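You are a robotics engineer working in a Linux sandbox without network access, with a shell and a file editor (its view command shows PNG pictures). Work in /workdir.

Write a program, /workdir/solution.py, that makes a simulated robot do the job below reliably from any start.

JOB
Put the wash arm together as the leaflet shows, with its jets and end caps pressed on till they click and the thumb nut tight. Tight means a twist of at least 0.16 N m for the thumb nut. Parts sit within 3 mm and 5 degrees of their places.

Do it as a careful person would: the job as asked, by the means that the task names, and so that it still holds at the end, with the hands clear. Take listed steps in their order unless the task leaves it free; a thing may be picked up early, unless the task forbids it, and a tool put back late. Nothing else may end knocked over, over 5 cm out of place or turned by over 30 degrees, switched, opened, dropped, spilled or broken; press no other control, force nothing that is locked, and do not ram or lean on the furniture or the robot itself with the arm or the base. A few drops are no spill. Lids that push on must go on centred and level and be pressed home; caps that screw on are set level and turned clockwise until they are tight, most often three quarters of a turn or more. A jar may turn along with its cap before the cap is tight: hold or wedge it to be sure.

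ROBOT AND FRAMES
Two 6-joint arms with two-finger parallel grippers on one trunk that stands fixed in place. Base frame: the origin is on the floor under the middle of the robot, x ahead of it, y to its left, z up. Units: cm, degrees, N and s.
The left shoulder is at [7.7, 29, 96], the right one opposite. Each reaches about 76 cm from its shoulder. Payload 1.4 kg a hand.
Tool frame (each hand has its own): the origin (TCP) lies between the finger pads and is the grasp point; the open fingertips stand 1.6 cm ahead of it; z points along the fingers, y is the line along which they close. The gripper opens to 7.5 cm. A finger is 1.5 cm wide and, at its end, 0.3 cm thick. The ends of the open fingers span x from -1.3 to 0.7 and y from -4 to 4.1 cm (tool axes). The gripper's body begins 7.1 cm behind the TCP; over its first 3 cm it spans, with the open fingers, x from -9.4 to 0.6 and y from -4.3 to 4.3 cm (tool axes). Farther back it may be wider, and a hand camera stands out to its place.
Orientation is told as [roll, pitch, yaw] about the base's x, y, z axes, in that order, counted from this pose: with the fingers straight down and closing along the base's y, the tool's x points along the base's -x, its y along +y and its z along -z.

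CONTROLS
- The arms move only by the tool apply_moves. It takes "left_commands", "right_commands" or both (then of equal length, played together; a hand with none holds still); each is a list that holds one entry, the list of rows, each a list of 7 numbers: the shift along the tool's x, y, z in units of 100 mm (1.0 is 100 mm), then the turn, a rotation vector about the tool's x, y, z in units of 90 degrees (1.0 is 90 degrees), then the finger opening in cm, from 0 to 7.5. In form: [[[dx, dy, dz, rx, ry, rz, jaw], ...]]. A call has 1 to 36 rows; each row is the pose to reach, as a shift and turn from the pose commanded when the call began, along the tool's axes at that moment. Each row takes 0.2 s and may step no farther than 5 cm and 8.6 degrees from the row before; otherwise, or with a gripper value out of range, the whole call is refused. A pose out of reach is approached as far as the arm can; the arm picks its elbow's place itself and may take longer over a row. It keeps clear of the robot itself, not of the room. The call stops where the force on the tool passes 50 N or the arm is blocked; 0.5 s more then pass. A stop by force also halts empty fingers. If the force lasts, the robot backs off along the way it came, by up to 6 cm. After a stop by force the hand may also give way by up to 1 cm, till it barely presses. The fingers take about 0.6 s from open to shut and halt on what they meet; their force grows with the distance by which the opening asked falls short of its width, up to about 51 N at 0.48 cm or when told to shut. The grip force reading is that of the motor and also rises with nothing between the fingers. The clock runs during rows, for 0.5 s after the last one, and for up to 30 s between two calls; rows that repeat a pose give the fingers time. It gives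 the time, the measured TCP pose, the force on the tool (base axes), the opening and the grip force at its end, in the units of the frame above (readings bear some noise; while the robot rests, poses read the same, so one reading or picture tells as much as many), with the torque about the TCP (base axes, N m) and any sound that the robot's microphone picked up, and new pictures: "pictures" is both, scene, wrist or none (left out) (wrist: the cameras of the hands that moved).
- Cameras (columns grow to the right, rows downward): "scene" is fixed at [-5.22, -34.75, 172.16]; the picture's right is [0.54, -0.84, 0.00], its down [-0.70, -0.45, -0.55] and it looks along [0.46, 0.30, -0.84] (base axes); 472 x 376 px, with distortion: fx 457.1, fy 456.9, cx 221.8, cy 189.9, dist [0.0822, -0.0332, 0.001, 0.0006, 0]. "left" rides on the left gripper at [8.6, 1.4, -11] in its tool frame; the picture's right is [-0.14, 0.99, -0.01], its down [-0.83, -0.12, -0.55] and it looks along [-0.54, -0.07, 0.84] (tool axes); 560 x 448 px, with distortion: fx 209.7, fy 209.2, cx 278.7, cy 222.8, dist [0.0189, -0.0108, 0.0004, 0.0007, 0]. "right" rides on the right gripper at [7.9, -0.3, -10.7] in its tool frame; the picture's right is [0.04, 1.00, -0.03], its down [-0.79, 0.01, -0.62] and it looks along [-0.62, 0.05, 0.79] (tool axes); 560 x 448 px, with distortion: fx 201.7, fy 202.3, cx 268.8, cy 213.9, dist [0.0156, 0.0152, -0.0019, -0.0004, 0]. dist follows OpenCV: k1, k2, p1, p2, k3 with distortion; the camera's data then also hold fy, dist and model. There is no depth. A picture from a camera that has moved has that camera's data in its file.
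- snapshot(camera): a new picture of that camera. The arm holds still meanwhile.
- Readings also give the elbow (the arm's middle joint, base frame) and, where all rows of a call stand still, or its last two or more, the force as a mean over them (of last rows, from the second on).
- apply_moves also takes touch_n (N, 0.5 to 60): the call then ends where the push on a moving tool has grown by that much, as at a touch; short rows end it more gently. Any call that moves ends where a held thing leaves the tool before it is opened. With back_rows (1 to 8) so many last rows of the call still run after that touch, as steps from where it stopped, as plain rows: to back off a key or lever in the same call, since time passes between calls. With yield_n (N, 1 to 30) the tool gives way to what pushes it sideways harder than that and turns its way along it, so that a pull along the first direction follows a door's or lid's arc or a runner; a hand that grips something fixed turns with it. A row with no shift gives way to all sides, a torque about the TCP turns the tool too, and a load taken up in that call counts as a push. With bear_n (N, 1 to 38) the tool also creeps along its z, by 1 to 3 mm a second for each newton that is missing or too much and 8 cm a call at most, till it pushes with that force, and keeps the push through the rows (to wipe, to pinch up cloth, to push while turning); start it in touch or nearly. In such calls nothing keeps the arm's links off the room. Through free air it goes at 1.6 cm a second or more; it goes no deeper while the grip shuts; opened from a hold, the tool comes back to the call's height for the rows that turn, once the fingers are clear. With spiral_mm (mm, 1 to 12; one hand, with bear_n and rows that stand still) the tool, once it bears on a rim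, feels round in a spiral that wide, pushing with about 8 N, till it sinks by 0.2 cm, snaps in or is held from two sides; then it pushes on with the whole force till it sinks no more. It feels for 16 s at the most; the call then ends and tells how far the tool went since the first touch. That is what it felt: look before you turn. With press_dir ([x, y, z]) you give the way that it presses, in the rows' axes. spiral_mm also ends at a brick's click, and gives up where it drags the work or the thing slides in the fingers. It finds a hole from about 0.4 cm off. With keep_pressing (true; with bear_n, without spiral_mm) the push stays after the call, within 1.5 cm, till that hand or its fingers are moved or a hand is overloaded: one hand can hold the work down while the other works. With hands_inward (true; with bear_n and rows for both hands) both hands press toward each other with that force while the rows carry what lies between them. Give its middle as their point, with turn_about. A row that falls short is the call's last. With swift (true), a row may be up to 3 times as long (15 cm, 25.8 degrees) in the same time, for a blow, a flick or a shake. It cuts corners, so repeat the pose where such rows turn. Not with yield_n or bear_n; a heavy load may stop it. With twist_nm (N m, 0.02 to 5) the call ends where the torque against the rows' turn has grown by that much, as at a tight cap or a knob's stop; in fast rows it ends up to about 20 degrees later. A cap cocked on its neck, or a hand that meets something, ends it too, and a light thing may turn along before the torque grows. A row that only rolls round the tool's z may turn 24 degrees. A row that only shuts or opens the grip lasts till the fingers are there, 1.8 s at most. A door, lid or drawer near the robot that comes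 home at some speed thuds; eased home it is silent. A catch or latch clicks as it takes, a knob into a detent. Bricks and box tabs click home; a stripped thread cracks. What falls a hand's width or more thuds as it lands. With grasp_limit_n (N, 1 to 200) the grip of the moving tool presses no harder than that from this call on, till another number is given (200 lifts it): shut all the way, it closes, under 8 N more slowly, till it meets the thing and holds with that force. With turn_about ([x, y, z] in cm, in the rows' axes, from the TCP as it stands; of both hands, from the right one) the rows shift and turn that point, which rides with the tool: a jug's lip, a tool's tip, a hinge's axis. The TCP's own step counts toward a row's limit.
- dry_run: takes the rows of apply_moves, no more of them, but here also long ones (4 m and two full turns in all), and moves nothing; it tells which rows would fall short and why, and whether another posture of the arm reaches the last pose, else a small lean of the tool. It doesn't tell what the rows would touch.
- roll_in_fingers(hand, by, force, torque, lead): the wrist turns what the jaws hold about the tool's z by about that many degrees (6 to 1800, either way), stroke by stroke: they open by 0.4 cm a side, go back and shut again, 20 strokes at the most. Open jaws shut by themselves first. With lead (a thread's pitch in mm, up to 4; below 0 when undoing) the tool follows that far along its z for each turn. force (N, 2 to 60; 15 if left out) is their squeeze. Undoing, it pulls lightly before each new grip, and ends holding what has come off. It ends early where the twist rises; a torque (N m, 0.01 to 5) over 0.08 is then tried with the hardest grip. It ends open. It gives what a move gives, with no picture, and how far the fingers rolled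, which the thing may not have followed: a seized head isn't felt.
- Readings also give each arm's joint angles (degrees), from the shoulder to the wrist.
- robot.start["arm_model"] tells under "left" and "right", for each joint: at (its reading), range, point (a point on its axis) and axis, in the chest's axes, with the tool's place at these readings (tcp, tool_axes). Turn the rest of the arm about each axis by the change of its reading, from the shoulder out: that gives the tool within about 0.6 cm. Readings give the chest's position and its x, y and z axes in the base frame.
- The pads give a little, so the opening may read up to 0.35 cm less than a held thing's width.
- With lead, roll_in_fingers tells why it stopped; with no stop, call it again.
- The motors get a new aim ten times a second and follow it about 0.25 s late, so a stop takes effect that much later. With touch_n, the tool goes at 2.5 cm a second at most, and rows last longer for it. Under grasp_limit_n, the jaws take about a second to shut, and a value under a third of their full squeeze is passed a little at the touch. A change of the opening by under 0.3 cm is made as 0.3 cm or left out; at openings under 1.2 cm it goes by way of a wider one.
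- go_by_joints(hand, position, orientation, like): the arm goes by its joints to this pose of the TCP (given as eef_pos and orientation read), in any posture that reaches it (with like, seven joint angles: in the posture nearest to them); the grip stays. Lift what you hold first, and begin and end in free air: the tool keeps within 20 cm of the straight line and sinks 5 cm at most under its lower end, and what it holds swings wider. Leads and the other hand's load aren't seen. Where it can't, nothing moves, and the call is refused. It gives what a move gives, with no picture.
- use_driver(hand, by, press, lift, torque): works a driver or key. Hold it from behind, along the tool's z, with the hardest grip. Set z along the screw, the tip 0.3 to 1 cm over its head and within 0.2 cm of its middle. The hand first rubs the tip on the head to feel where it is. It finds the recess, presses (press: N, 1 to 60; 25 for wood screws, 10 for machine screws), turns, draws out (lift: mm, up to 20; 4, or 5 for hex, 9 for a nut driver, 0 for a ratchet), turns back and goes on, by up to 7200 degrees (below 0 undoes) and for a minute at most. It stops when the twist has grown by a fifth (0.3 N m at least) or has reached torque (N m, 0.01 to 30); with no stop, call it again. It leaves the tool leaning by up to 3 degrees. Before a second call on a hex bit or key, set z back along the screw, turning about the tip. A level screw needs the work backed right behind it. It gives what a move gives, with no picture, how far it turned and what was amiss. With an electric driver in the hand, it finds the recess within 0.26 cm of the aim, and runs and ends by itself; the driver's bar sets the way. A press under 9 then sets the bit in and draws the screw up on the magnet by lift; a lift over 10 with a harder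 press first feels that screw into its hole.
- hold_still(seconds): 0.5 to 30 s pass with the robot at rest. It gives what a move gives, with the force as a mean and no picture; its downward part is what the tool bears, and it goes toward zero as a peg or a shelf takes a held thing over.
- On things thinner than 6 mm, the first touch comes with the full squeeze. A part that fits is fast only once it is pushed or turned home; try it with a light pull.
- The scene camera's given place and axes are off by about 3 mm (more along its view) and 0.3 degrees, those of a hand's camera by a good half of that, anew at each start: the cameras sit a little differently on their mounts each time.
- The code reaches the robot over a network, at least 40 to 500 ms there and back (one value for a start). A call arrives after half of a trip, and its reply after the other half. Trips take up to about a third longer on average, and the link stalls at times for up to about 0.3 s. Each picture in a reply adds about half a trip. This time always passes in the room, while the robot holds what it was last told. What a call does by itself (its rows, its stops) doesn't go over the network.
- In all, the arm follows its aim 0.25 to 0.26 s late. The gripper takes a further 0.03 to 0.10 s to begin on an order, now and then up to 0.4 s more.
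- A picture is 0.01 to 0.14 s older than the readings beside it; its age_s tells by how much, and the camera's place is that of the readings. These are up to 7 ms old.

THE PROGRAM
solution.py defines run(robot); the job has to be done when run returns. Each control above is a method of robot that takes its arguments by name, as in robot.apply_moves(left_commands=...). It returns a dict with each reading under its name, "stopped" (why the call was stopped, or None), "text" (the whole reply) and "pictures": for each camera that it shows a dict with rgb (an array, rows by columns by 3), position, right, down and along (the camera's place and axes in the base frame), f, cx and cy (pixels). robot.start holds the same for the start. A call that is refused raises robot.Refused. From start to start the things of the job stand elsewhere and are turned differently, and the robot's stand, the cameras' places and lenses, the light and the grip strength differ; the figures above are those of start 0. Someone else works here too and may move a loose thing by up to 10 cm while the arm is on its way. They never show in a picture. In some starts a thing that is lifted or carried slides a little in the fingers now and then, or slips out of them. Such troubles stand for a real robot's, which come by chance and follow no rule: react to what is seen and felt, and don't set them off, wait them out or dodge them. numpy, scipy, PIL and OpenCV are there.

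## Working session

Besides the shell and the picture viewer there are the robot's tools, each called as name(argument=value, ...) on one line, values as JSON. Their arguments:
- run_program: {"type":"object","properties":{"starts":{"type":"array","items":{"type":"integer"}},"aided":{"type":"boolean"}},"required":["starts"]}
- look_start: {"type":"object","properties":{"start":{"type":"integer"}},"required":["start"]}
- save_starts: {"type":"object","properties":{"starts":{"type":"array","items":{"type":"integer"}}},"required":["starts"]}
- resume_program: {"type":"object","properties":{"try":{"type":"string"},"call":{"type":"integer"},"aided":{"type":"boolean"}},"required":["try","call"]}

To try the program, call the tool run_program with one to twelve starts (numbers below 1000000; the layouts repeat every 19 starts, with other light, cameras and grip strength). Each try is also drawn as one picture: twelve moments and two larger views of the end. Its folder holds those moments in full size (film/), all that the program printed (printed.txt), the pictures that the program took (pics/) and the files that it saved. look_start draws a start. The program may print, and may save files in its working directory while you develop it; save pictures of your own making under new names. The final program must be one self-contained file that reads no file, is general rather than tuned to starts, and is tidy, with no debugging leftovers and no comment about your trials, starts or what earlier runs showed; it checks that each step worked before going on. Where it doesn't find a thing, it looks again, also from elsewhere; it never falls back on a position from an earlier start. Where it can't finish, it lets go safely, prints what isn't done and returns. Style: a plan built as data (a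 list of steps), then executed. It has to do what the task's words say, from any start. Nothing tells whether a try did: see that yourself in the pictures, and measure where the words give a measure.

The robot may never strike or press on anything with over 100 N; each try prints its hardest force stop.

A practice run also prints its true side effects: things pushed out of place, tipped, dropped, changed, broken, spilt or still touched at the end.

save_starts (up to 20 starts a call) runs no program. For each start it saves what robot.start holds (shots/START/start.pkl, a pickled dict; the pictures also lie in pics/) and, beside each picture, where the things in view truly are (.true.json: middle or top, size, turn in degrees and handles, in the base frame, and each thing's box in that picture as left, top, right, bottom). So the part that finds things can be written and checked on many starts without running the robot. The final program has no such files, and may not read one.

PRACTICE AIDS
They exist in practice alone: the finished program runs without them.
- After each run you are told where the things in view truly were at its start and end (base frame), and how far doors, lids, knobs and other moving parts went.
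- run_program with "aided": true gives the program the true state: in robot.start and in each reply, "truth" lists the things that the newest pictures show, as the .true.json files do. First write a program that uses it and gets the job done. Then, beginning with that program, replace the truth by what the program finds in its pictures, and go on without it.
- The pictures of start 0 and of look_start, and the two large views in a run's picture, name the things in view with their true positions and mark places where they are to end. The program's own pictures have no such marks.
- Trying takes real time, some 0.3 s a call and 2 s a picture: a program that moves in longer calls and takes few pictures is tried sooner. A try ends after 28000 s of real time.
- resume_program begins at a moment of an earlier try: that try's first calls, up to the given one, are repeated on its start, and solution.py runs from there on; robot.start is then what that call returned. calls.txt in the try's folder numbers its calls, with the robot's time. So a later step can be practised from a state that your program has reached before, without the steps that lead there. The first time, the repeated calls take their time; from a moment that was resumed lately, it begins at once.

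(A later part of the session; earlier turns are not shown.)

```bash
cd /workdir && cat src/2_filter.py src/3_view.py src/4_model.py
```

```text
# ---------------------------------------------------------------- estimation

class Filter:
    """An extended Kalman filter over named blocks of numbers."""

    def __init__(self):
        self.mean, self.cov, self.slots = np.zeros(0), np.zeros((0, 0)), {}

    def __getitem__(self, key):
        return self.mean[self.slots[key]]

    def sigma(self, key):
        return np.sqrt(np.diag(self.cov)[self.slots[key]])

    def add(self, key, mean, sigma):
        """Starts a block, or starts it afresh."""
        if key in self.slots:
            self.drop(key)
        self.slots[key] = len(self.mean) + np.arange(len(sigma))
        self.mean = np.r_[self.mean, mean + np.zeros(len(sigma))]
        self.cov = np.pad(self.cov, (0, len(sigma)))
        self.loosen(key, sigma)

    def drop(self, key):
        gone = self.slots.pop(key)
        self.mean = np.delete(self.mean, gone)
        self.cov = np.delete(np.delete(self.cov, gone, 0), gone, 1)
        self.slots = {k: slot - len(gone) * (slot > gone[0]) for k, slot in self.slots.items()}

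    def loosen(self, key, sigma):
        self.cov[self.slots[key], self.slots[key]] += np.square(sigma)

    def shift(self, key, change, sigma):
        self.mean[self.slots[key]] += change
        self.loosen(key, sigma)

    def fade(self, key, kept, sigma):
        """Lets a block with a lasting spread of sigma forget all but a share of its value."""
        slot = self.slots[key]
        self.mean[slot] *= kept
        self.cov[slot] *= kept
        self.cov[:, slot] *= kept
        self.loosen(key, np.multiply(sigma, np.sqrt(1 - kept ** 2)))

    def linearise(self, function, keys):
        """The value and the Jacobian of a function that reads the given blocks."""
        value = np.ravel(function())
        jacobian = np.zeros((len(value), len(self.mean)))
        for index in np.unique(np.concatenate([self.slots[key] for key in keys])):
            self.mean[index] += 1e-5
            jacobian[:, index] = (np.ravel(function()) - value) / 1e-5
            self.mean[index] -= 1e-5
        return value, jacobian

    def redefine(self, key, function, keys):
        value, jacobian = self.linearise(function, keys)
        change = np.eye(len(self.mean))
        change[self.slots[key]] = jacobian
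        self.mean[self.slots[key]] = value
        self.cov = change @ self.cov @ change.T

    def observe(self, function, keys, measured, sigma):
        """Takes in rows of measurements, discounting wild ones; tells which rows fit."""
        measured = np.atleast_2d(measured)
        sigma = sigma + np.zeros(measured.shape)
        prior, doubt = self.mean.copy(), np.ones((len(measured), 1))
        for _ in range(4):
            value, jacobian = self.linearise(function, keys)
            surprise = measured.ravel() - value + jacobian @ (self.mean - prior)
            reach = self.cov @ jacobian.T
            for _ in range(6):
                weight = np.linalg.inv(jacobian @ reach + np.diag((sigma ** 2 * doubt).ravel()))
                step = reach @ weight @ surprise
                rest = (surprise - jacobian @ step).reshape(measured.shape)
                misfit = length(rest / sigma)
                doubt = 1 + (misfit[:, None] / 2.5) ** 4
            self.mean = prior + step
            if np.abs((measured - np.reshape(function(), rest.shape) - rest) / sigma).max() < 0.3:
                break
        self.cov -= reach @ weight @ reach.T
        self.cov = (self.cov + self.cov.T) / 2
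        return misfit < 3.5


def associate(pixels, cov, blobs, noise):
    """Pairs expected marks with blobs so that the pairs agree with each other.

    pixels and cov are the marks' expected places and joint covariance; blobs holds the
    candidates of each mark. Gives the pairing's score, and for each mark its likeliest
    place and how many pixels that may be off.
    """
    owner = np.repeat(np.arange(len(blobs)), [len(found) for found in blobs])
    spots, index = np.vstack(blobs), np.arange(len(blobs))
    noise = noise ** 2 + 0.002 * np.diag(cov).reshape(-1, 2).sum(1)

    def rate(mean, spread):
        own = spread.reshape(len(index), 2, -1, 2)[index, :, index] + noise[:, None, None] * np.eye(2)
        miss = spots - mean[owner]
        distance = np.einsum("ni,nij,nj->n", miss, np.linalg.inv(own)[owner], miss)
        gain = 7 - distance / 2 - np.log(np.linalg.det(own))[owner] / 2
        return np.where(distance < 14, gain, -np.inf), own

    def grow(pick):
        mean, spread, free, total = pixels, cov, np.ones(len(owner), bool), 0.0
        gain, own = rate(mean, spread)
        picks = []
        while np.isfinite(gain[pick]):
            mark = owner[pick]
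            total += gain[pick]
            picks.append(pick)
            link = spread[:, 2 * mark:2 * mark + 2]
            pull = link @ np.linalg.inv(own[mark])
            mean = mean + (pull @ (spots[pick] - mean[mark])).reshape(-1, 2)
            spread = spread - pull @ link.T
            free &= (owner != mark) & (length(spots - spots[pick]) > 2)
            gain, own = rate(mean, spread)
            gain[~free] = -np.inf
            pick = gain.argmax()
        rest = np.zeros(mean.shape)
        rest[owner[picks]] = (spots[picks] - mean[owner[picks]]) / 2
        return total, mean + rest, spread + np.diag(rest.ravel() ** 2)

    first, _ = rate(pixels, cov)
    tries = [grow(pick) for pick in np.argsort(-first)[:40] if np.isfinite(first[pick])]
    score, mean, spread = max(tries, key=lambda result: result[0], default=(0.0, pixels, cov))
    return score, list(zip(mean, np.sqrt(np.diag(spread).reshape(-1, 2).max(1))))
# ---------------------------------------------------------------- pictures

def sample(image, pixels):
    pixels = np.asarray(pixels, np.float32)
    values = cv2.remap(image, pixels.reshape(len(pixels), -1, 2), None, cv2.INTER_LINEAR,
                       borderMode=cv2.BORDER_REPLICATE)
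    return values.reshape(pixels.shape[:-1] + image.shape[2:])


def blur(image, sigma):
    return cv2.GaussianBlur(image, (0, 0), sigma)


def hull(pixels):
    return cv2.convexHull(np.float32(pixels))[:, 0]


def contour(pixels, count):
    """Evenly spaced points round some pixels, and their outward normals."""
    ring = hull(pixels).astype(float)
    ring = np.vstack([ring, ring[:1]])
    run = np.r_[0, np.cumsum(length(np.diff(ring, axis=0)))]
    stops = np.linspace(0, run[-1], count, endpoint=False)
    points = np.c_[np.interp(stops, run, ring[:, 0]), np.interp(stops, run, ring[:, 1])]
    along = np.roll(points, -1, 0) - np.roll(points, 1, 0)
    return points, along[:, ::-1] * [1, -1] / (length(along)[:, None] + 1e-9)


def finger_corners(side, opening, sections):
    return np.array([(x, side * (opening / 2 + 0.065 + y), z) for z, back, front, thickness in sections
                     for x in (back, front) for y in (0, thickness)])


class View:
    """One picture of a hand camera; pose is the camera's place in the table frame."""
    CELL = 0.2
    RANGE = 52.0

    def __init__(self, picture, mount, opening):
        self.focal = np.array([picture["f"], picture.get("fy", picture["f"])])
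        self.middle = np.array([picture["cx"], picture["cy"]])
        self.distortion = np.array(picture.get("dist", np.zeros(5)), float)
        rgb = np.float32(picture["rgb"])
        self.size = np.array(rgb.shape[1::-1])
        self.pose = mount
        self.free = self.beside_gripper(opening)
        some = rgb[::4, ::4].reshape(-1, 3)
        some = some[some.max(1) <= max(250, np.percentile(some.max(1), 50))]
        white = np.median(some[some.min(1) >= np.percentile(some.min(1), 75)], axis=0)
        self.colour = rgb / np.maximum(white, 1)
        self.shade = np.log(self.colour.mean(2) + 0.1)

    def beside_gripper(self, opening):
        """A mask that is 1 where the gripper leaves the view free."""
        mask = np.ones(self.size[::-1], np.uint8)
        solids = [list(itertools.product((-9.4, 0.7), (-4.5, 4.5), (-6.4, -10.5)))]
        for side, k in itertools.product((-1, 1), range(len(FINGER) - 1)):
            solids.append(finger_corners(side, opening, FINGER[k:k + 2]))
        for corners in solids:
            cv2.fillConvexPoly(mask, np.int32(hull(self.project(corners)).round()), 0)
        return np.float32(cv2.erode(mask, np.ones((5, 5)), borderValue=0))

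    def project(self, points):
        local = (np.asarray(points, float) - self.pose[:3, 3]) @ self.pose[:3, :3]
        depth = np.maximum(local[..., 2], 0.5)
        x, y = local[..., 0] / depth, local[..., 1] / depth
        k1, k2, p1, p2, k3 = self.distortion
        r = np.minimum(x * x + y * y, 3.5)
        stretch = 1 + r * (k1 + r * (k2 + r * k3)) + np.clip(2 * (p1 * y + p2 * x), -0.1, 0.1)
        return np.stack([x * stretch + p2 * r, y * stretch + p1 * r], -1) * self.focal + self.middle

    def ground(self, pixels, height):
        """Where the rays through some pixels meet a level."""
        plain = (np.reshape(pixels, (-1, 1, 2)) - self.middle) / self.focal
        if not len(plain):
            return np.zeros((0, 3))
        plain = cv2.undistortPointsIter(plain, np.eye(3), self.distortion, None, None, (3, 30, 1e-8))
        rays = np.c_[plain[:, 0], np.ones(len(plain))] @ self.pose[:3, :3].T
        return self.pose[:3, 3] + rays * (height - self.pose[2, 3]) / np.minimum(rays[:, 2:], -0.02)

    def distance(self, points):
        return length(points - self.pose[:3, 3])

    def steepness(self, points):
        return (self.pose[2, 3] - points[..., 2]) / self.distance(points)

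    def sharpness(self, points):
        """Pixels to the cm at some points."""
        return self.focal[0] / self.distance(points)

    def plainness(self, kind, foot):
        """The size in pixels of the least detail that a shape is told by."""
        shape = SHAPES[kind]
        return ((shape.bore or 0.2) if shape.steel else shape.radius) * self.sharpness(foot) * self.steepness(foot)

    def shows(self, points):
        near = (self.distance(points) < self.RANGE) & (self.steepness(points) > 0.25)
        return near & (sample(self.free, self.project(points)) > 0.5)

    def blobs(self):
        """For each shape, the pixels at which something of its size and colour shows."""
        ahead = direction(bearing(np.cross(UP, self.pose[:3, 0])) + np.pi)
        depth, width = np.mgrid[-8:54:self.CELL, -48:48:self.CELL]
        plane = (np.r_[self.pose[:2, 3], 1.8] + depth[..., None] * ahead
                 + width[..., None] * np.cross(UP, ahead))
        pixels = self.project(plane)
        valid = self.shows(plane)
        colour = sample(blur(self.colour, 0.7), pixels)
        shade = np.log(colour.mean(2) + 0.1)
        red, green, blue = cv2.split(colour / (colour.max(2, keepdims=True) + 0.1))
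        _, saturation, value = cv2.split(cv2.cvtColor(colour + 0.03, cv2.COLOR_RGB2HSV))
        likeness = {
            "wash jet": np.maximum(blue - np.maximum(red, green), 0),
            "wide jet": np.maximum(red - np.maximum(green, blue), 0),
            "thrust ring": np.maximum(green - np.maximum(red, blue), 0),
            "thumb nut": np.maximum(np.minimum(red, green) - blue, 0),
            "end cap": np.clip(1.3 - 3 * saturation, 0, 1) * np.clip(2.6 - 3.5 * value, 0, 1),
            "nozzle": shade,
        }
        found = {}
        for kind, shape in SHAPES.items():
            radius = shape.radius if kind in likeness else shape.bore
            sigma = max(0.8 * radius, 0.28) / self.CELL
            smooth = blur(likeness.get(kind, -shade), sigma)
            xx, xy, yy = (cv2.Sobel(smooth, -1, 2 - k, k) / 4 for k in range(3))
            peak = -((xx + yy) / 2 + np.hypot((xx - yy) / 2, xy)) * sigma ** 2
            top = (peak == cv2.dilate(peak, np.ones((7, 7)))) & (peak > 0.015) & valid
            found[kind] = pixels[top][np.argsort(-peak[top])[:80 if shape.steel else 14]]
        return found

    def roughness(self, spot):
        """A cost that is near 0 where the table looks bare all round a spot."""
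        disc = spot + CIRCLE[:, None] * np.linspace(0, 3, 13)[:, None]
        colour = np.log(sample(blur(self.colour, 1.2), self.project(disc)) + 0.1)
        steps = np.abs(colour[:, 2:] - colour[:, :-2]).max((1, 2))
        return np.percentile(steps, 85) / 0.02 + 10 * (1 - self.shows(disc).mean())

    def fingertip(self, side, opening):
        """The pixel of a finger's foremost inner corner, or None; pose has to be the mount's."""
        corners = finger_corners(side, opening, FINGER[:2])
        points, normals = contour(self.project(corners), 120)
        tip = self.project(corners[2])
        used = length(points - tip) < 14
        move, _, quality = self.fit_edges(points[used], normals[used], np.ones(used.sum(), bool), 8, 100)
        return tip + move if quality > 0.75 else None

    def silhouette(self, kind, foot, scale):
        rings = [CIRCLE * radius + UP * height for radius, height in SHAPES[kind].profile]
        return self.project(foot + scale * np.vstack(rings))

    def measure(self, kind, foot, scale, seed, free=None, search=2.0, least=0.63, sure=False):
        """Fits a shape's edges near the seed pixel; gives its pixel, or None if it isn't there."""
        shape = SHAPES[kind]
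        free = self.free if free is None else free
        shift = seed - self.project(foot + UP * shape.centre * scale)

        def ring(radius):
            return self.project(foot + scale * (UP * shape.height + CIRCLE * radius))

        outer = ring(shape.radius - 0.03) if shape.flat else self.silhouette(kind, foot, scale)
        curves = [contour(outer, 40)] + [contour(ring(shape.bore), 24) for _ in range(shape.bore > 0)]
        points, normals = (np.vstack(part) for part in zip(*curves))
        hollow = np.arange(len(points)) >= 40
        radius = length(curves[0][0] - curves[0][0].mean(0)).mean()
        if shape.steel and shape.bore:
            points, normals, hollow, search = points[hollow], normals[hollow], hollow[hollow], search + radius
        shown = sample(free, points + shift) > 0.5
        if shown.mean() < (0.8 if shape.steel else 0.35):
            return None
        move, growth, quality = self.fit_edges(points[shown] + shift, normals[shown], hollow[shown],
                                               search + 0.2 * radius)
        if quality < least or np.abs(growth).max() > 0.8 + 0.1 * radius:
            return None
        if shape.steel or sure:
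            return seed + move

        def tint(radius):
            pixels = ring(radius) + shift + move
            pixels = pixels[sample(free, pixels) >= sample(free, pixels).max()]
            median = np.median(sample(self.colour, pixels), axis=0) + np.float32(0.03)
            return cv2.cvtColor(median[None, None], cv2.COLOR_RGB2HSV)[0, 0]

        hue, saturation, value = tint((max(shape.bore, 0.5) + shape.profile[-1][0]) / 2)
        holed = tint(0.2)[2] < 0.75 * value
        if shape.hue:
            right = abs(wrap(hue - shape.hue[0], 360)) < shape.hue[1] and saturation > 0.2
        else:
            right = saturation < 0.3 and shape.grey[0] < value < shape.grey[1] and holed == (shape.bore > 0)
        return seed + move if right else None

    def fit_edges(self, points, normals, hollow, search, firmness=3.0):
        """Shifts curves onto the picture's edges; the hollow points have to be darker inside.

        Gives the shift, how much outline and hole had to swell, and how well the edges agree.
        """
        def step(middles, half):
            inner, outer = (sample(self.colour, middles + side * normals) for side in (-half, half))
            darker = np.log((outer.sum(-1) + 0.3) / (inner.sum(-1) + 0.3))
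            return np.where(hollow, np.maximum(darker, 0), length(outer - inner) / (0.4 + 0.1 * (outer + inner).sum(-1)))

        ticks = np.linspace(-search, search, 2 * int(np.clip(1.5 * search, 4, 14)) + 1)
        shifts = np.stack(np.meshgrid(ticks, ticks), -1).reshape(-1, 2)
        score = np.sqrt(step(points + shifts[:, None], 1.0)).mean(1)
        fit = np.r_[shifts[np.argmax(score * (1 - 0.1 * (length(shifts) / search) ** 2))], 0, 0]
        slopes = np.c_[normals, ~hollow, hollow]
        tolerance = 0.5 + 0.01 * np.ptp(points, axis=0).max()
        for reach in (2.5, 1.8, 1.8):
            ticks = np.arange(-reach - 0.5, reach + 0.6, 0.25)[:, None]
            swell = (slopes[:, 2:] @ fit[2:] + ticks)[..., None]
            edges = step(points + fit[:2] + normals * swell, 0.75)
            peak = np.argmax(edges * np.exp(-0.5 * (ticks / reach) ** 2), axis=0)
            contrast = edges[peak, np.arange(len(peak))]
            crest = np.maximum(edges - 0.6 * contrast, 1e-9) * (np.abs(ticks - ticks[peak, 0]) < 1.6)
            offset = (crest * ticks).sum(0) / crest.sum(0)
            weight = np.minimum(contrast / 0.07, 1) / (1 + (offset / tolerance) ** 2)
            stiffness = np.array([0, 0, firmness, firmness])
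            fit += np.linalg.solve(slopes.T * weight @ slopes + np.diag(stiffness + 0.1),
                                   slopes.T * weight @ offset - stiffness * fit)
        return fit[:2], fit[2:], weight.mean()


def find_rows(points, stations, slack):
    """The likeliest (middle, angle) of a row of marks at the stations, among some points."""
    stations = np.sort(stations)
    first, second = np.triu_indices(len(points), 1)
    span = length(points[second] - points[first])
    guesses = []
    for a, b in itertools.combinations(stations, 2):
        near = np.abs(span / (b - a) - 1) < slack
        if b - a < 0.3 * np.ptp(stations) or not near.any():
            continue
        start, step = points[first[near]], (points[second] - points[first])[near] / (b - a)
        places = np.r_[stations, (stations[1:] + stations[:-1]) / 2, 0]
        for bend in np.linspace(-1, 1, 5) * slack / 50:
            along = places - a + bend * (places - a) * (places - b)
            spots = start[:, None] + step[:, None] * along[:, None]
            hit = np.exp(-(cKDTree(points).query(spots)[0] / 0.45) ** 2)
            score = hit[:, :len(stations)].sum(1) - hit[:, len(stations):-1].sum(1)
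            guesses += [(score[k], spots[k, -1], bearing(step[k])) for k in np.argsort(-score)[:3]]
    rows = []
    for score, middle, angle in sorted(guesses, key=lambda guess: -guess[0]):
        if score > 0.62 * len(stations) and all(length(middle - other) > 1.5 for other, _ in rows):
            rows.append((middle, angle))
    return rows[:3]
# ---------------------------------------------------------------- the arms' geometry

class Linkage:
    """One arm's kinematics, both as its motors read them and as they truly are."""
    JOINTS = [0, 1, 3, 4, 5, 6]
    ERRORS = {      # mean and spread
        "offsets": (0, np.radians([0.25, 0.7, 0.6, 3.2, 1.6, 1.8])),
        "sag": (np.radians([-0.65, 0, -0.7, 0]), np.radians([0.6, 0.2, 0.8, 0.3])),
        "base": ([0, 0, 0, 0.2 * DEG, -0.85 * DEG], [0.3, 0.3, 0.3, 0.3 * DEG, 0.55 * DEG]),
        "field": (0, [0.09] * 3 + [0.08 * DEG] * 3),        # changes smoothly with the posture
        "play": (0, [0.18 * DEG]),                          # slack of the first joint
        "mount": (0, [0.2] * 3 + [0.2 * DEG] * 3),          # of the camera
    }

    def __init__(self, side, start, state):
        model, chest = start["arm_model"][side], np.array(start["chest position"])
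        self.side, self.state = side, state
        self.zero = np.radians(model["at"])[self.JOINTS]
        self.limits = np.radians(model["range"])[self.JOINTS]
        self.pivots = np.array(model["point"])[self.JOINTS] + chest
        self.axes = np.array(model["axis"])[self.JOINTS]
        self.axes /= length(self.axes)[:, None]
        axes = Rotation.from_matrix(np.transpose(model["tool_axes"])).as_matrix()
        self.home = pose(axes, model["tcp"] + chest)
        self.base = self.pivots[0] * [1, 1, 0]
        self.keys = [(side, name) for name in self.ERRORS] + ["table"]
        self.memo = None, None
        self.forget()

    def forget(self):
        for name, (mean, sigma) in self.ERRORS.items():
            self.state.add((self.side, name), mean, sigma)

    def moved(self, change):
        """Lets the errors that depend on the posture change with a move of the joints."""
        for name, way in ("field", length(change) / 0.8), ("play", abs(change[0]) / 0.02):
            self.state.fade((self.side, name), np.exp(-0.01 - way), self.ERRORS[name][1])

    def forward(self, joints):
        """The pose that the motors read at these joint angles, and its Jacobian."""
        chain, axes, pivots = np.eye(4), [], []
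        for axis, pivot, angle in zip(self.axes, self.pivots, joints - self.zero):
            axes.append(chain[:3, :3] @ axis)
            pivots.append(apply(chain, pivot))
            rotation = turn(axis * angle)
            chain = chain @ pose(rotation, pivot - rotation @ pivot)
        chain = chain @ self.home
        return chain, np.hstack([np.cross(axes, chain[:3, 3] - pivots), axes]).T

    def true(self, joints):
        """The tool's true pose in the table frame, and its Jacobian."""
        blocks = [self.state[key] for key in self.keys]
        inputs = np.concatenate([joints] + blocks).tobytes()
        if inputs != self.memo[0]:
            offsets, sag, base, field_error, play, _, table = blocks
            sags = sag * self.forward(joints)[1][2, 1:5] / 40
            # The readings make up for the wrist's offsets where the tool is straight ahead.
            tool, jacobian = self.forward(joints + offsets + np.r_[play + 0.3 * offsets[4], sags, 0])
            shift, tilt = base[:3] + [23.5 * offsets[3], 0, -table[0]], turn(np.r_[base[3:], 0])
            tool = pose(tilt, shift + self.pivots[0] - tilt @ self.pivots[0]) @ tool
            tool = pose(turn(field_error[3:]) @ tool[:3, :3], tool[:3, 3] + field_error[:3])
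            self.memo = inputs, (tool, jacobian)
        return self.memo[1]

    def solve(self, goal, joints, model=None):
        """Joint angles near the given ones that bring the tool to a pose, or None."""
        for _ in range(20):
            tool, jacobian = (model or self.true)(joints)
            error = difference(goal, tool)
            if np.abs(error).max() < 1e-4:
                return joints
            step = np.linalg.solve(jacobian, error)
            joints = joints + step * min(1, 0.3 / np.abs(step).max())
        return None

    def read(self, reply):
        """The tool's pose as a reply gives it, and the joint angles that agree with it."""
        rotation = Rotation.from_euler("xyz", reply[f"{self.side}_orientation"], degrees=True)
        tool = pose(rotation.as_matrix() @ FINGERS_DOWN, reply[f"{self.side}_eef_pos"])
        joints = np.radians(reply[f"{self.side}_joint angles"])[self.JOINTS]
        rough, jacobian = self.forward(joints)
        weight = np.repeat([0.05 ** 2, 1.0], 3)
        normal = jacobian.T * weight @ jacobian + np.eye(6)
        return tool, joints + np.linalg.solve(normal, jacobian.T * weight @ difference(tool, rough))
```

```bash
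cd /workdir && cat src/5_world.py dev/n1.py dev/g.py dev/ed.py; ls runs | tail -30; df -h /workdir | tail -1
```

```text
# ---------------------------------------------------------------- the things on the table

@dataclass(eq=False)
class Thing:
    """A rigid thing; the filter holds its foot's x, y, z and its angle under this key."""
    name: str
    marks: list                     # (shape, place along the thing, height)
    holder: object = None           # the arm that carries it, or the wash arm that it sits on
    grip: np.ndarray = None         # from the table frame at the grasp to tool axes
    level: float = None             # the height of what it stands on, once that is sure
    trust: float = 0.0
    seen: list = field(default_factory=list)    # its marks found in the last picture
    missed: list = field(default_factory=list)  # those that should have been found


class World:
    """All that is known of the table and the things on it."""

    def __init__(self, start):
        self.state, self.things = Filter(), []
        self.sought = set(SHAPES)       # the kinds of parts that are still needed
        self.falls = []                 # where parts have slipped out
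        self.usual_table = start["chest position"][2] - 22
        self.forget()

    def forget(self):
        """Keeps only what the wash arm carries, and where it was last."""
        for thing in self.loose():
            self.remove(thing)
        self.state.add("table", self.usual_table, [2.0])
        self.state.add("scale", 1, [0.05])
        self.found, self.surprised = False, False

    @property
    def scale(self):
        return self.state["scale"][0]

    @property
    def wash_arm(self):
        return next((thing for thing in self.things if thing.name == "wash arm"), None)

    def loose(self, name=None):
        return [thing for thing in self.things
                if thing.holder is None and thing.name != "wash arm" and name in (None, thing.name)]

    def frame(self, thing):
        """The frame in which the filter holds a thing."""
        if thing.holder is None:
            return np.eye(4)
        if isinstance(thing.holder, Thing):
            block = self.state[thing.holder]
            return pose(turn(UP * block[3]), block[:3])
        return thing.holder.tool() @ thing.grip

    def angle(self, thing):
        return bearing(self.frame(thing)[:3, :3] @ direction(self.state[thing][3]))

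    def point(self, thing, along=0.0, height=0.0):
        """A point of a thing, given at the thing's nominal size, in the table frame."""
        block = self.state[thing]
        point = block[:3] + self.scale * (direction(block[3]) * along + UP * height)
        return point if thing.holder is None else apply(self.frame(thing), point)

    def centre(self, thing, mark):
        kind, along, height = mark
        return self.point(thing, along, height + SHAPES[kind].centre)

    def add(self, name, foot, angle=0.0, marks=None):
        thing = Thing(name, list(marks or ROWS.get(name, [(name, 0.0, 0.0)])))
        self.things.append(thing)
        self.guess(thing, foot, angle)
        return thing

    def guess(self, thing, foot, angle):
        height, spread = (0.0, 0.0) if thing.name == "wash arm" else (0.8 * TRAY_FLOOR, 0.2)
        self.state.add(thing, np.r_[foot[:2], height, angle], [3, 3, spread, 0.2])
        thing.level = None

    def remove(self, thing):
        self.things.remove(thing)
        self.state.drop(thing)

    def attach(self, thing, arm):
        """From now on the thing rides with an arm's tool."""
        grip = inverse(arm.tool())

        def carried():
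            frame, block = inverse(arm.tool() @ grip), self.state[thing]
            return np.r_[apply(frame, block[:3]), block[3] + frame[1, 0]]

        self.state.redefine(thing, carried, arm.links.keys + [thing])
        thing.holder, thing.grip, arm.load = arm, grip, thing

    def detach(self, thing):
        self.state.redefine(thing, lambda: np.r_[self.point(thing), self.angle(thing)],
                            thing.holder.links.keys + [thing])
        thing.holder.load = thing.holder = None

    def lose(self, thing):
        """Gives up a part that has left the fingers, and notes where to look for it."""
        self.falls.append(self.point(thing))
        self.detach(thing)
        self.remove(thing)

    def fit(self, thing, along, height):
        """From now on a held part belongs to the wash arm."""
        self.detach(thing)
        if thing.name in ("rinse arm", "thumb nut"):
            angle = self.angle(thing) - self.angle(self.wash_arm)
            self.state.add(thing, [0, 0, height * self.scale, angle], [0.04, 0.04, 0.1, 2 * DEG])
            thing.holder = self.wash_arm
            return
        self.remove(thing)
        if along:
            others = [mark for mark in self.wash_arm.marks if mark[1] != along]
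            self.wash_arm.marks = others + [(thing.name, along, height)]

    def carrying(self, thing, foot, heading):
        """The tool pose at a heading that holds a thing upright with its foot at a point."""
        at_grasp = inverse(thing.grip)
        spin = turn(UP * (heading - heading_of(at_grasp)))
        return pose(spin, foot - spin @ self.state[thing][:3]) @ at_grasp

    def look(self, arm, picture):
        """Takes in a picture of an arm's camera."""
        view = View(picture, arm.mount(), arm.width)
        if arm.load is None and arm.width > 2.5 and arm.pad()[2] > 4.5:
            self.sight_fingers(arm, view)
        view.pose = arm.tool() @ arm.mount()
        if arm.load:
            self.follow_slip(arm, view)
        blobs = view.blobs()
        for thing in self.things:
            thing.seen, thing.missed = [], []
        marks = self.expected(view, self.things if self.found else self.loose(), 0.8)
        self.take_in(arm, view, marks, self.match(arm, view, blobs, marks)[1])
        if self.found and len(self.wash_arm.missed) > max(len(self.wash_arm.seen), 2):
            self.surprised = True
        self.weed(view)
        self.find_bars(arm, view, blobs)
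        self.find_parts(arm, view, blobs)
        self.settle_levels()
        return view

    def sight_fingers(self, arm, view):
        """Learns from the open fingertips how the camera sits on the hand."""
        tips = {side: view.fingertip(side, arm.width) for side in (-1, 1)}
        tips = {side: pixel for side, pixel in tips.items() if pixel is not None}

        def pixels():
            view.pose = arm.mount()
            return view.project([finger_corners(side, arm.width, FINGER)[2] for side in tips])

        if len(tips) == 2:
            self.state.observe(pixels, [(arm.side, "mount")], list(tips.values()), 0.6)

    def follow_slip(self, arm, view):
        """Moves a held thing to where it shows, if it has slid in the fingers."""
        thing, mark = arm.load, arm.load.marks[0]
        seed = view.project(self.centre(thing, mark))
        pixel = view.measure(mark[0], self.point(thing), self.scale, seed, search=8, least=0.72, sure=True)
        if pixel is not None and length(pixel - seed) > 1.2:
            self.state.loosen(thing, [0.08, 0.08, 0.4, 0.03])
            self.state.observe(*self.predictor(arm, view, [(thing, mark)]), pixel, 0.7)

    def expected(self, view, things, plainness=0.0):
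        marks = [(thing, mark, self.centre(thing, mark)) for thing in things for mark in thing.marks]
        return [(thing, mark) for thing, mark, centre in marks
                if view.plainness(mark[0], centre) > plainness and view.shows(centre + CIRCLE[::12] * 0.2).any()]

    def predictor(self, arm, view, marks):
        """A function that gives the marks' pixels, and the blocks that it reads."""
        def pixels():
            view.pose = arm.tool() @ arm.mount()
            return view.project([self.centre(thing, mark) for thing, mark in marks])

        things = [thing for thing, _ in marks]
        return pixels, arm.links.keys + ["scale"] + things + [t.holder for t in things if isinstance(t.holder, Thing)]

    def match(self, arm, view, blobs, marks):
        if not marks:
            return 0.0, []
        pixels, jacobian = self.state.linearise(*self.predictor(arm, view, marks))
        noise = [0.6 + 0.15 * view.sharpness(self.centre(*pair)) for pair in marks]
        candidates = [blobs[mark[0]][:0 if thing is arm.load else None] for thing, mark in marks]
        return associate(pixels.reshape(-1, 2), jacobian @ self.state.cov @ jacobian.T, candidates, np.array(noise))

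    def take_in(self, arm, view, marks, seeds):
        """Measures marks near their seed pixels, the nearest first, and updates the filter."""
        free, found = view.free.copy(), []
        ranges = [view.distance(self.centre(*pair)) for pair in marks]
        for index in np.argsort(ranges):
            (thing, mark), (seed, slack) = marks[index], seeds[index]
            kind, foot = mark[0], self.point(thing, *mark[1:])
            known = thing is arm.load or (thing.trust > 1.2 and ranges[index] < 22)
            search = 2 + (0 if SHAPES[kind].steel else min(1.5 * slack, 5))
            pixel = view.measure(kind, foot, self.scale, seed, free, search, sure=known)
            outline = view.silhouette(kind, foot, self.scale) + seed - view.project(self.centre(thing, mark))
            clear = sample(free, outline).mean()
            faint = SHAPES[kind].steel and view.plainness(kind, foot) < 1.3
            if pixel is not None:
                sigma = (0.2 + 0.01 * ranges[index]) * (3 - 2 * clear) + 0.2 * faint * view.sharpness(foot)
                found.append((marks[index], pixel, [sigma]))
            elif clear > 0.8:
                thing.missed.append(mark)
            if not SHAPES[kind].steel and (pixel is not None or thing.holder):
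                edge = np.int32(hull(outline).round())
                cv2.polylines(cv2.fillConvexPoly(free, edge, 0), [edge], True, 0, 3)
        if found:
            pairs, pixels, sigmas = zip(*found)
            fits = self.state.observe(*self.predictor(arm, view, pairs), pixels, np.array(sigmas))
            for (thing, mark), fit in zip(pairs, fits):
                (thing.seen if fit else thing.missed).append(mark)
        view.pose = arm.tool() @ arm.mount()

    def weed(self, view):
        """Drops the loose things that don't show where they should, or where another shows."""
        for thing in self.loose():
            foot = self.point(thing)
            if thing.seen or thing.missed:
                weight = min(2, 30 / view.distance(foot)) ** 2
                thing.trust = min(thing.trust + (1 if len(thing.seen) > len(thing.missed) else -0.7) * weight, 8)
            doubled = any(other.seen and other.trust > thing.trust * bool(thing.seen) and self.gap(other, foot) < 0.3
                          for other in self.loose() if thing.name not in ROWS)
            if thing.trust < 0 or doubled:
                self.remove(thing)

    def find_row(self, arm, view, blobs, name, marks, last_angle):
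        """Searches a whole picture for the wash arm or the rinse arm; gives its middle and angle."""
        heights = {kind: height + SHAPES[kind].centre for kind, _, height in marks}
        points = np.vstack([view.ground(blobs[kind], height) for kind, height in heights.items()])
        rows = []
        for middle, angle in find_rows(points, sorted({along for _, along, _ in marks}), 0.2):
            angle = last_angle + wrap(angle - last_angle, np.pi)
            trial = self.add(name, middle, angle, marks)
            pairs = self.expected(view, [trial])
            score, seeds = self.match(arm, view, blobs, pairs)
            count = sum(view.measure(mark[0], self.point(trial, *mark[1:]), self.scale, seed) is not None
                        for (_, mark), (seed, _) in zip(pairs, seeds))
            self.remove(trial)
            if count >= 0.8 * len(marks):
                rows.append((score, middle, angle))
        return max(rows, key=lambda row: row[0])[1:] if rows else None

    def find_bars(self, arm, view, blobs):
        """Finds the wash arm and the rinse arm where they are unknown or have been moved."""
        for name in ["wash arm"] + ["rinse arm"] * ("rinse arm" in self.sought):
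            thing = next((thing for thing in self.things if thing.name == name), None)
            if thing and (thing.holder or len(thing.seen) > 2 * len(thing.missed)):
                continue
            last = (thing.marks, self.angle(thing)) if thing else (ROWS[name], np.pi / 2)
            row = self.find_row(arm, view, blobs, name, *last)
            if row is None:
                continue
            if thing is None:
                thing = self.add(name, *row)
            elif thing is self.wash_arm and not self.found or len(thing.missed) > 1:
                self.guess(thing, *row)
            elif length((row[0] - self.point(thing))[:2]) > 2.0:
                self.guess(thing, *row)
                self.surprised = True
            else:
                continue
            self.found |= thing is self.wash_arm
            thing.trust, thing.seen, thing.missed = 3, [], []
            marks = self.expected(view, [thing])
            self.take_in(arm, view, marks, self.match(arm, view, blobs, marks)[1])
            for other in self.loose():
                if other is not thing and self.gap(thing, self.point(other)) < 0:
                    self.remove(other)

    def find_parts(self, arm, view, blobs):
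        """Adds the small parts that a picture shows where none was known."""
        marks, seeds = [], []
        for kind, shape in SHAPES.items():
            if shape.steel or kind in ROWS or kind not in self.sought:
                continue
            for seed, centre in zip(blobs[kind], view.ground(blobs[kind], TRAY_FLOOR + shape.centre)):
                foot = centre - UP * shape.centre
                near = [t for t in self.things if t.holder is None and self.gap(t, foot) < 0.8 * shape.radius]
                if view.distance(foot) > 45 or any(t.name in ROWS or not t.missed for t in near):
                    continue
                pixel = view.measure(kind, foot, self.scale, seed, least=0.75)
                if pixel is not None and not self.explained(view, pixel, marks):
                    for thing in near:
                        self.remove(thing)
                    thing = self.add(kind, view.ground(pixel, TRAY_FLOOR + shape.centre)[0])
                    thing.trust = min(2, 30 / view.distance(foot)) ** 2 / 2
                    marks.append((thing, thing.marks[0]))
                    seeds.append((pixel, 0))
        self.take_in(arm, view, marks, seeds)

    def explained(self, view, pixel, new_marks):
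        """Whether a pixel lies on a mark that is accounted for."""
        marks = new_marks + [(thing, mark) for thing in self.things
                             for mark in (thing.marks if thing.holder or thing.name in ROWS else thing.seen)]
        outlines = (view.silhouette(mark[0], self.point(thing, *mark[1:]), self.scale) for thing, mark in marks)
        return any(cv2.pointPolygonTest(hull(outline), tuple(pixel), True) > -1 for outline in outlines)

    def gap(self, thing, point):
        """The level distance from a thing's edge to a point."""
        half, radius = FOOTPRINTS.get(thing.name) or (0.0, SHAPES[thing.name].radius)
        offset, axis = (point - self.point(thing)) * [1, 1, 0], direction(self.angle(thing))
        along = np.clip(offset @ axis, -half * self.scale, half * self.scale)
        return length(offset - np.multiply.outer(along, axis)) - radius * self.scale

    def settle_levels(self):
        """Sets loose things on the tray's floor or on the table once it is sure which."""
        for thing in self.loose():
            if thing.level is None:
                height, sigma = self.state[thing][2], self.state.sigma(thing)[2]
                odds = TRAY_FLOOR * (height - TRAY_FLOOR / 2) / sigma ** 2
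                if abs(odds) > 7:
                    thing.level = TRAY_FLOOR * (odds > 0)
                    self.state.observe(lambda: self.state[thing][2], [thing], thing.level, 0.02)

    def posts(self, without=None):
        """All that stands on the table, as rows of x, y, top and radius of upright cylinders."""
        rows = [[0, 0, 0, 0]]
        for thing in self.things:
            if thing is without or thing.holder not in (None, self.wash_arm):
                continue
            posts = [(along, height + SHAPES[kind].height, SHAPES[kind].radius) for kind, along, height in thing.marks]
            rows += [np.r_[self.point(thing, along, top), radius * self.scale]
                     for along, top, radius in posts + BODIES.get(thing.name, [])]
        return np.array(rows)
import pickle,sys,re
d=sys.argv[1];a,b=map(int,sys.argv[2:4])
st,L=pickle.load(open(f'/workdir/runs/{d}/log.pkl','rb'));c0=int(re.search(r'\[(\d+) \d+s\] tighten',open(f'/workdir/runs/{d}/trace.txt').read())[1]);out=[];s=''
for i,(n,k,r) in enumerate(L):
    if i<c0 or n!='apply_moves': continue
    sd='left' if 'left_commands' in k else 'right';T={t['name']:t for t in r.get('truth',[])} if r['pictures'] else {}
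    if 'thumb nut' in T: t=T['thumb nut'];w=T['wash arm'];tr=f"nut {t['centre']} rel {(t['yaw']-w['yaw'])%360:.0f} t{t['tilt']} wash {w['yaw']:.0f}"
    if 'twist_nm' in k: out.append(s);s=f"c{i+1} {tr} | rows {len(k[sd+'_commands'][0])} w{r[sd+'_width']} g{r[sd+'_gripper_force']} h{r[sd+'_orientation'][2]:.0f} l{-r[sd+'_orientation'][1]:.0f} M{r[sd+'_moment'][2]} F{r[sd+'_force'][2]} {(r['stopped'] or '')[8:18]}"
    elif s and k[sd+'_commands'][0][-1][6]==0 and len(k[sd+'_commands'][0])==6: s+=f" {r[sd+'_moment'][2]}"
out.append(s);print(d,len(out));print('\n'.join(out[a:b or None]))
import sys,cv2,glob;sys.path.insert(0,'/workdir/dev')
from plot import grid
# g.py cols zoom run:n,n,n run:n ...   zoom>1 crops round the fingertips
ims=[];z=float(sys.argv[2])
for a in sys.argv[3:]:
    r,ns=a.split(':');d=glob.glob(f'/workdir/runs/*{r}')
    for n in ns.split(','):
        im=cv2.imread(f'{sorted(d)[-1]}/dbg/{int(n):03d}.jpg')
        if z>1: im=cv2.resize(cv2.getRectSubPix(im,(int(420/z),int(330/z)),(276,200)),(420,330),interpolation=cv2.INTER_CUBIC);cv2.putText(im,r+':'+n,(4,16),0,.5,(255,0,255))
        elif z<1: im=cv2.resize(im,None,fx=z,fy=z,interpolation=cv2.INTER_AREA)
        ims.append(im)
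grid(ims,int(sys.argv[1]))
def sub(p,old,new,n=1):
    p='/workdir/src/'+p if '/' not in p else p;s=open(p).read();assert s.count(old)>=1,('MISSING',old[:60]);assert n==0 or s.count(old)==n,('COUNT',s.count(old),old[:60]);open(p,'w').write(s.replace(old,new))
def between(p,a,b,new):
    p='/workdir/src/'+p if '/' not in p else p;s=open(p).read();assert s.count(a)==1,('COUNT',s.count(a),a);i=s.index(a);j=s.index(b,i+1) if b else len(s);open(p,'w').write(s[:i]+new+s[j:])
010_start1010
010_start1011
010_start1012
010_start1013
010_start1015
011_start7
012_start7
013_start7
014_start7
015_start11
015_start14
015_start17
015_start2
015_start3
015_start8
016_start14
016_start17
016_start7
017_start0
017_start2
017_start7
018_start1
018_start11
018_start2
018_start3
018_start4
018_start5
018_start6
018_start8
999_rp
/dev/vda        252G  5.1G   77G   7% /
```

```bash
cd /workdir && python3 dev/n1.py 018_start1 0 0 | cut -c1-190 | tail -32; python3 dev/n1.py 018_start8 0 0 | cut -c1-190 | tail -22
```

```text
018_start1 16

c431 nut [46.8, 18.7, 81.7] rel 90 t0 wash -74 | rows 36 w2.66 g31.2 h-102 l12 M0.05 F3.2  -0.04 -0.02
c439 nut [46.8, 18.7, 81.6] rel 283 t0 wash -74 | rows 36 w2.66 g32.3 h-103 l12 M0.04 F2.7  -0.01 0.03
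c449 nut [46.8, 18.7, 81.6] rel 111 t0 wash -74 | rows 36 w2.69 g32.2 h-102 l12 M0.06 F3.5  0.01 0.0
c457 nut [46.8, 18.7, 81.5] rel 301 t0 wash -74 | rows 36 w2.66 g29.9 h-103 l12 M0.03 F1.9  -0.02 -0.02
c464 nut [46.9, 18.7, 81.5] rel 135 t0 wash -74 | rows 36 w2.64 g34.5 h-102 l12 M0.02 F4.3  0.0 0.04
c471 nut [46.9, 18.7, 81.4] rel 322 t0 wash -74 | rows 36 w2.69 g31.1 h-103 l12 M0.01 F4.2  -0.02 0.0
c478 nut [46.8, 18.7, 81.4] rel 152 t0 wash -74 | rows 36 w2.64 g31.0 h41 l16 M-0.03 F0.9 in row 8 ( 0.0 0.08 0.02 0.04 0.03 0.02 0.0 0.06 -0.03 -0.03
c495 nut [46.9, 18.7, 81.3] rel 114 t0 wash -74 | rows 36 w2.69 g32.0 h-102 l12 M0.05 F5.1  0.01 -0.02
c502 nut [46.9, 18.7, 81.3] rel 305 t0 wash -74 | rows 36 w2.64 g32.3 h42 l16 M-0.02 F1.5 in row 7 ( 0.01 0.02 0.03 0.05 0.04 0.01 0.04 0.05 -0.03 0.02
c518 nut [47.0, 18.7, 81.3] rel 265 t0 wash -74 | rows 36 w2.69 g31.8 h-102 l12 M0.04 F4.5  -0.04 -0.02
c526 nut [47.0, 18.7, 81.2] rel 97 t0 wash -74 | rows 36 w2.64 g32.0 h-102 l12 M0.03 F3.7  -0.01 -0.02
c535 nut [47.0, 18.7, 81.2] rel 288 t0 wash -74 | rows 36 w2.69 g31.1 h-103 l12 M0.02 F2.7  0.01 0.03
c543 nut [47.0, 18.7, 81.1] rel 117 t0 wash -74 | rows 36 w2.69 g30.7 h-103 l12 M0.03 F3.5  -0.04 -0.01
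c550 nut [47.1, 18.6, 81.1] rel 309 t0 wash -74 | rows 36 w2.64 g32.7 h46 l16 M-0.03 F0.5 in row 7 ( 0.04 -0.01 0.02 0.03 0.0 0.06 0.02 0.06 -0.02 0.03
c568 nut [47.1, 18.6, 81.0] rel 271 t0 wash -74 | rows 36 w2.64 g32.8 h-102 l12 M0.16 F2.1  0.29 0.3 0.36 0.04 0.05
c466 nut [55.5, 6.3, 82.6] rel 231 t0 wash -108 | rows 20 w3.0 g30.3 h16 l29 M-0.07 F0.2 in row 3 ( 0.06 0.01 0.06 0.04 0.04 0.1 0.02 0.02 0.03 0.0
c486 nut [55.4, 6.4, 82.6] rel 217 t0 wash -108 | rows 24 w3.03 g28.6 h-78 l28 M0.02 F4.3  -0.03 0.02
c497 nut [55.3, 6.6, 82.6] rel 105 t0 wash -108 | rows 24 w3.11 g30.6 h-78 l29 M0.03 F4.3  -0.02 0.0
c507 nut [55.2, 6.7, 82.5] rel 355 t0 wash -108 | rows 24 w3.03 g29.5 h-78 l29 M-0.01 F3.8  0.05 0.0
c518 nut [55.1, 6.9, 82.5] rel 247 t0 wash -108 | rows 24 w3.03 g29.5 h-31 l29 M-0.02 F1.7 in row 15  0.04 0.05 0.06 0.12 0.11 0.09 0.11 0.07 0.0 -0.02
c537 nut [55.0, 7.0, 82.5] rel 177 t0 wash -108 | rows 24 w3.03 g30.0 h-77 l30 M0.06 F3.9  0.02 0.0
c547 nut [55.0, 7.1, 82.4] rel 70 t0 wash -108 | rows 24 w3.07 g30.1 h-76 l30 M0.03 F5.5  0.01 -0.01
c555 nut [54.9, 7.2, 82.4] rel 320 t0 wash -108 | rows 24 w3.11 g29.4 h16 l30 M-0.07 F0.5 in row 6 ( 0.01 0.08 0.07 0.08 0.08 0.09 0.07 0.11 -0.02 -0.01
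c575 nut [54.7, 7.4, 82.4] rel 296 t0 wash -108 | rows 24 w3.03 g29.6 h-77 l29 M0.07 F4.0  -0.08 -0.01
c585 nut [54.6, 7.5, 82.3] rel 189 t0 wash -108 | rows 26 w3.0 g29.8 h-77 l30 M0.0 F4.0  -0.02 -0.01
c595 nut [54.6, 7.5, 82.3] rel 71 t0 wash -108 | rows 28 w3.0 g30.5 h-87 l30 M0.04 F4.4  -0.05 0.01
c605 nut [54.5, 7.7, 82.2] rel 303 t0 wash -108 | rows 28 w3.07 g29.4 h-87 l30 M0.0 F4.3  -0.02 -0.03
c616 nut [54.3, 7.9, 82.2] rel 176 t0 wash -108 | rows 28 w3.07 g30.1 h-80 l30 M-0.04 F1.7 in row 27  0.04 0.01 0.01 0.05 0.02 0.02 -0.01 0.03 0.0 -0.01
c634 nut [53.9, 8.1, 82.1] rel 47 t0 wash -108 | rows 28 w3.03 g29.8 h26 l30 M0.02 F0.7 in row 5 ( 0.07 -0.01 0.06 0.07 0.03 0.08 0.08 0.09 0.02 0.01
c652 nut [53.9, 8.0, 82.1] rel 20 t0 wash -108 | rows 28 w3.03 g30.4 h-87 l30 M0.03 F4.5  0.01 0.01
c662 nut [53.9, 8.1, 82.1] rel 249 t0 wash -108 | rows 28 w3.03 g30.0 h-87 l30 M0.0 F4.3  0.06 -0.03
c672 nut [53.7, 8.3, 82.0] rel 121 t0 wash -108 | rows 28 w3.11 g30.0 h-87 l30 M0.04 F4.7  0.04 0.03
c683 nut [53.6, 8.4, 82.0] rel 352 t0 wash -108 | rows 28 w3.07 g30.3 h-87 l30 M0.04 F4.5  0.05 -0.02
c693 nut [53.5, 8.5, 81.9] rel 222 t0 wash -108 | rows 28 w3.03 g30.5 h19 l29 M-0.05 F-1.0 in row 8 ( 0.05 0.07 0.03 0.0 0.12 0.07 0.07 0.08 -0.05 0.01
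c713 nut [53.3, 8.7, 81.9] rel 192 t0 wash -109 | rows 28 w3.03 g30.5 h-86 l31 M0.2 F3.0  0.17 0.22 0.14 0.17 0.21 0.18 0.18 0.19 -0.13 -0.05
c733 nut [53.7, 8.6, 81.9] rel 150 t0 wash 165 | rows 32 w3.03 g27.9 h-57 l29 M-0.17 F3.9 in row 26  0.12 0.18 0.17 0.12 0.12 0.2 0.04 0.04 0.01 0.01
c753 nut [53.5, 8.8, 81.9] rel 151 t0 wash 98 | rows 28 w3.0 g30.5 h-30 l29 M-0.03 F0.3 in row 18  0.3 0.31 0.08 0.1
```

```bash
cd /workdir && grep -h "=== STEP 13\|=== STEP 10" runs/018_*/trace.txt runs/017_*/trace.txt; grep -l "=== STEP 13" runs/*/trace.txt; ls runs/018_start1; cat dev/x_nut.py
```

```text
=== STEP 10 bearing sleeve@0.0 call 315 t 709 scale 0.934
=== STEP 13 thumb nut@0.0 call 399 t 917 scale 0.934
=== STEP 10 bearing sleeve@0.0 call 331 t 784 scale 0.971
=== STEP 13 thumb nut@0.0 call 399 t 962 scale 0.972
=== STEP 10 bearing sleeve@0.0 call 641 t 1265 scale 1.026
=== STEP 13 thumb nut@0.0 call 722 t 1466 scale 1.027
=== STEP 10 bearing sleeve@0.0 call 357 t 808 scale 0.929
=== STEP 13 thumb nut@0.0 call 423 t 976 scale 0.929
=== STEP 10 bearing sleeve@0.0 call 318 t 808 scale 1.057
=== STEP 13 thumb nut@0.0 call 389 t 1007 scale 1.057
runs/018_start1/trace.txt
runs/018_start11/trace.txt
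runs/018_start2/trace.txt
runs/018_start3/trace.txt
runs/018_start8/trace.txt
calls.txt
dbg
film
film.png
log.pkl
pics
printed.txt
solution.py
trace.txt
def _stroke(self,arm,pivot,angle):
    start=arm.tool();T={}
    def go(a,b,F,look):
        arm.play([arm.loaded(arm.nearest(pose(turn(-UP*x),pivot-turn(-UP*x)@pivot)@start)-arm.droop,F) for x in np.linspace(a,b,int((b-a)/(7*DEG))+2)[1:]],look=look)
    def rep():
        T.update({t['name']:t for t in _G['truth']});r=arm.reply
        print('  N h %.0f'%(heading_of(arm.tool())/DEG),'M',r[arm.side+'_moment'][2],'F',r[arm.side+'_force'][2],'lag %.1f'%((arm.joints-arm.aim)[5]/DEG),'w',arm.width,[(T[n]['centre'],T[n]['yaw'],T[n]['tilt']) if n=='thumb nut' else T[n]['yaw'] for n in('thumb nut','thrust ring','rinse arm','wash arm') if n in T],'est %.2f'%(self.world.state[self.world.things[-1]][2]/self.world.scale))
    rep();gap=T['thumb nut']['foot_top_z'][0]-T['wash arm']['foot_top_z'][0]-7*self.world.scale
    if gap>.16: go(0,angle,6,False);return angle
    for a in np.arange(0,angle-.01,5*DEG):
        go(a,a+5*DEG,12 if _G.get('hit',0)>HARD else 6,_G.get('hit',0)>0)
        if _G.get('hit') or arm.reply[arm.side+'_moment'][2]>.125:
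            _G['hit']=_G.get('hit',0)+1;rep()
            if _G['hit']>24: return None
    return angle
Job.stroke=_stroke;HARD=5
```

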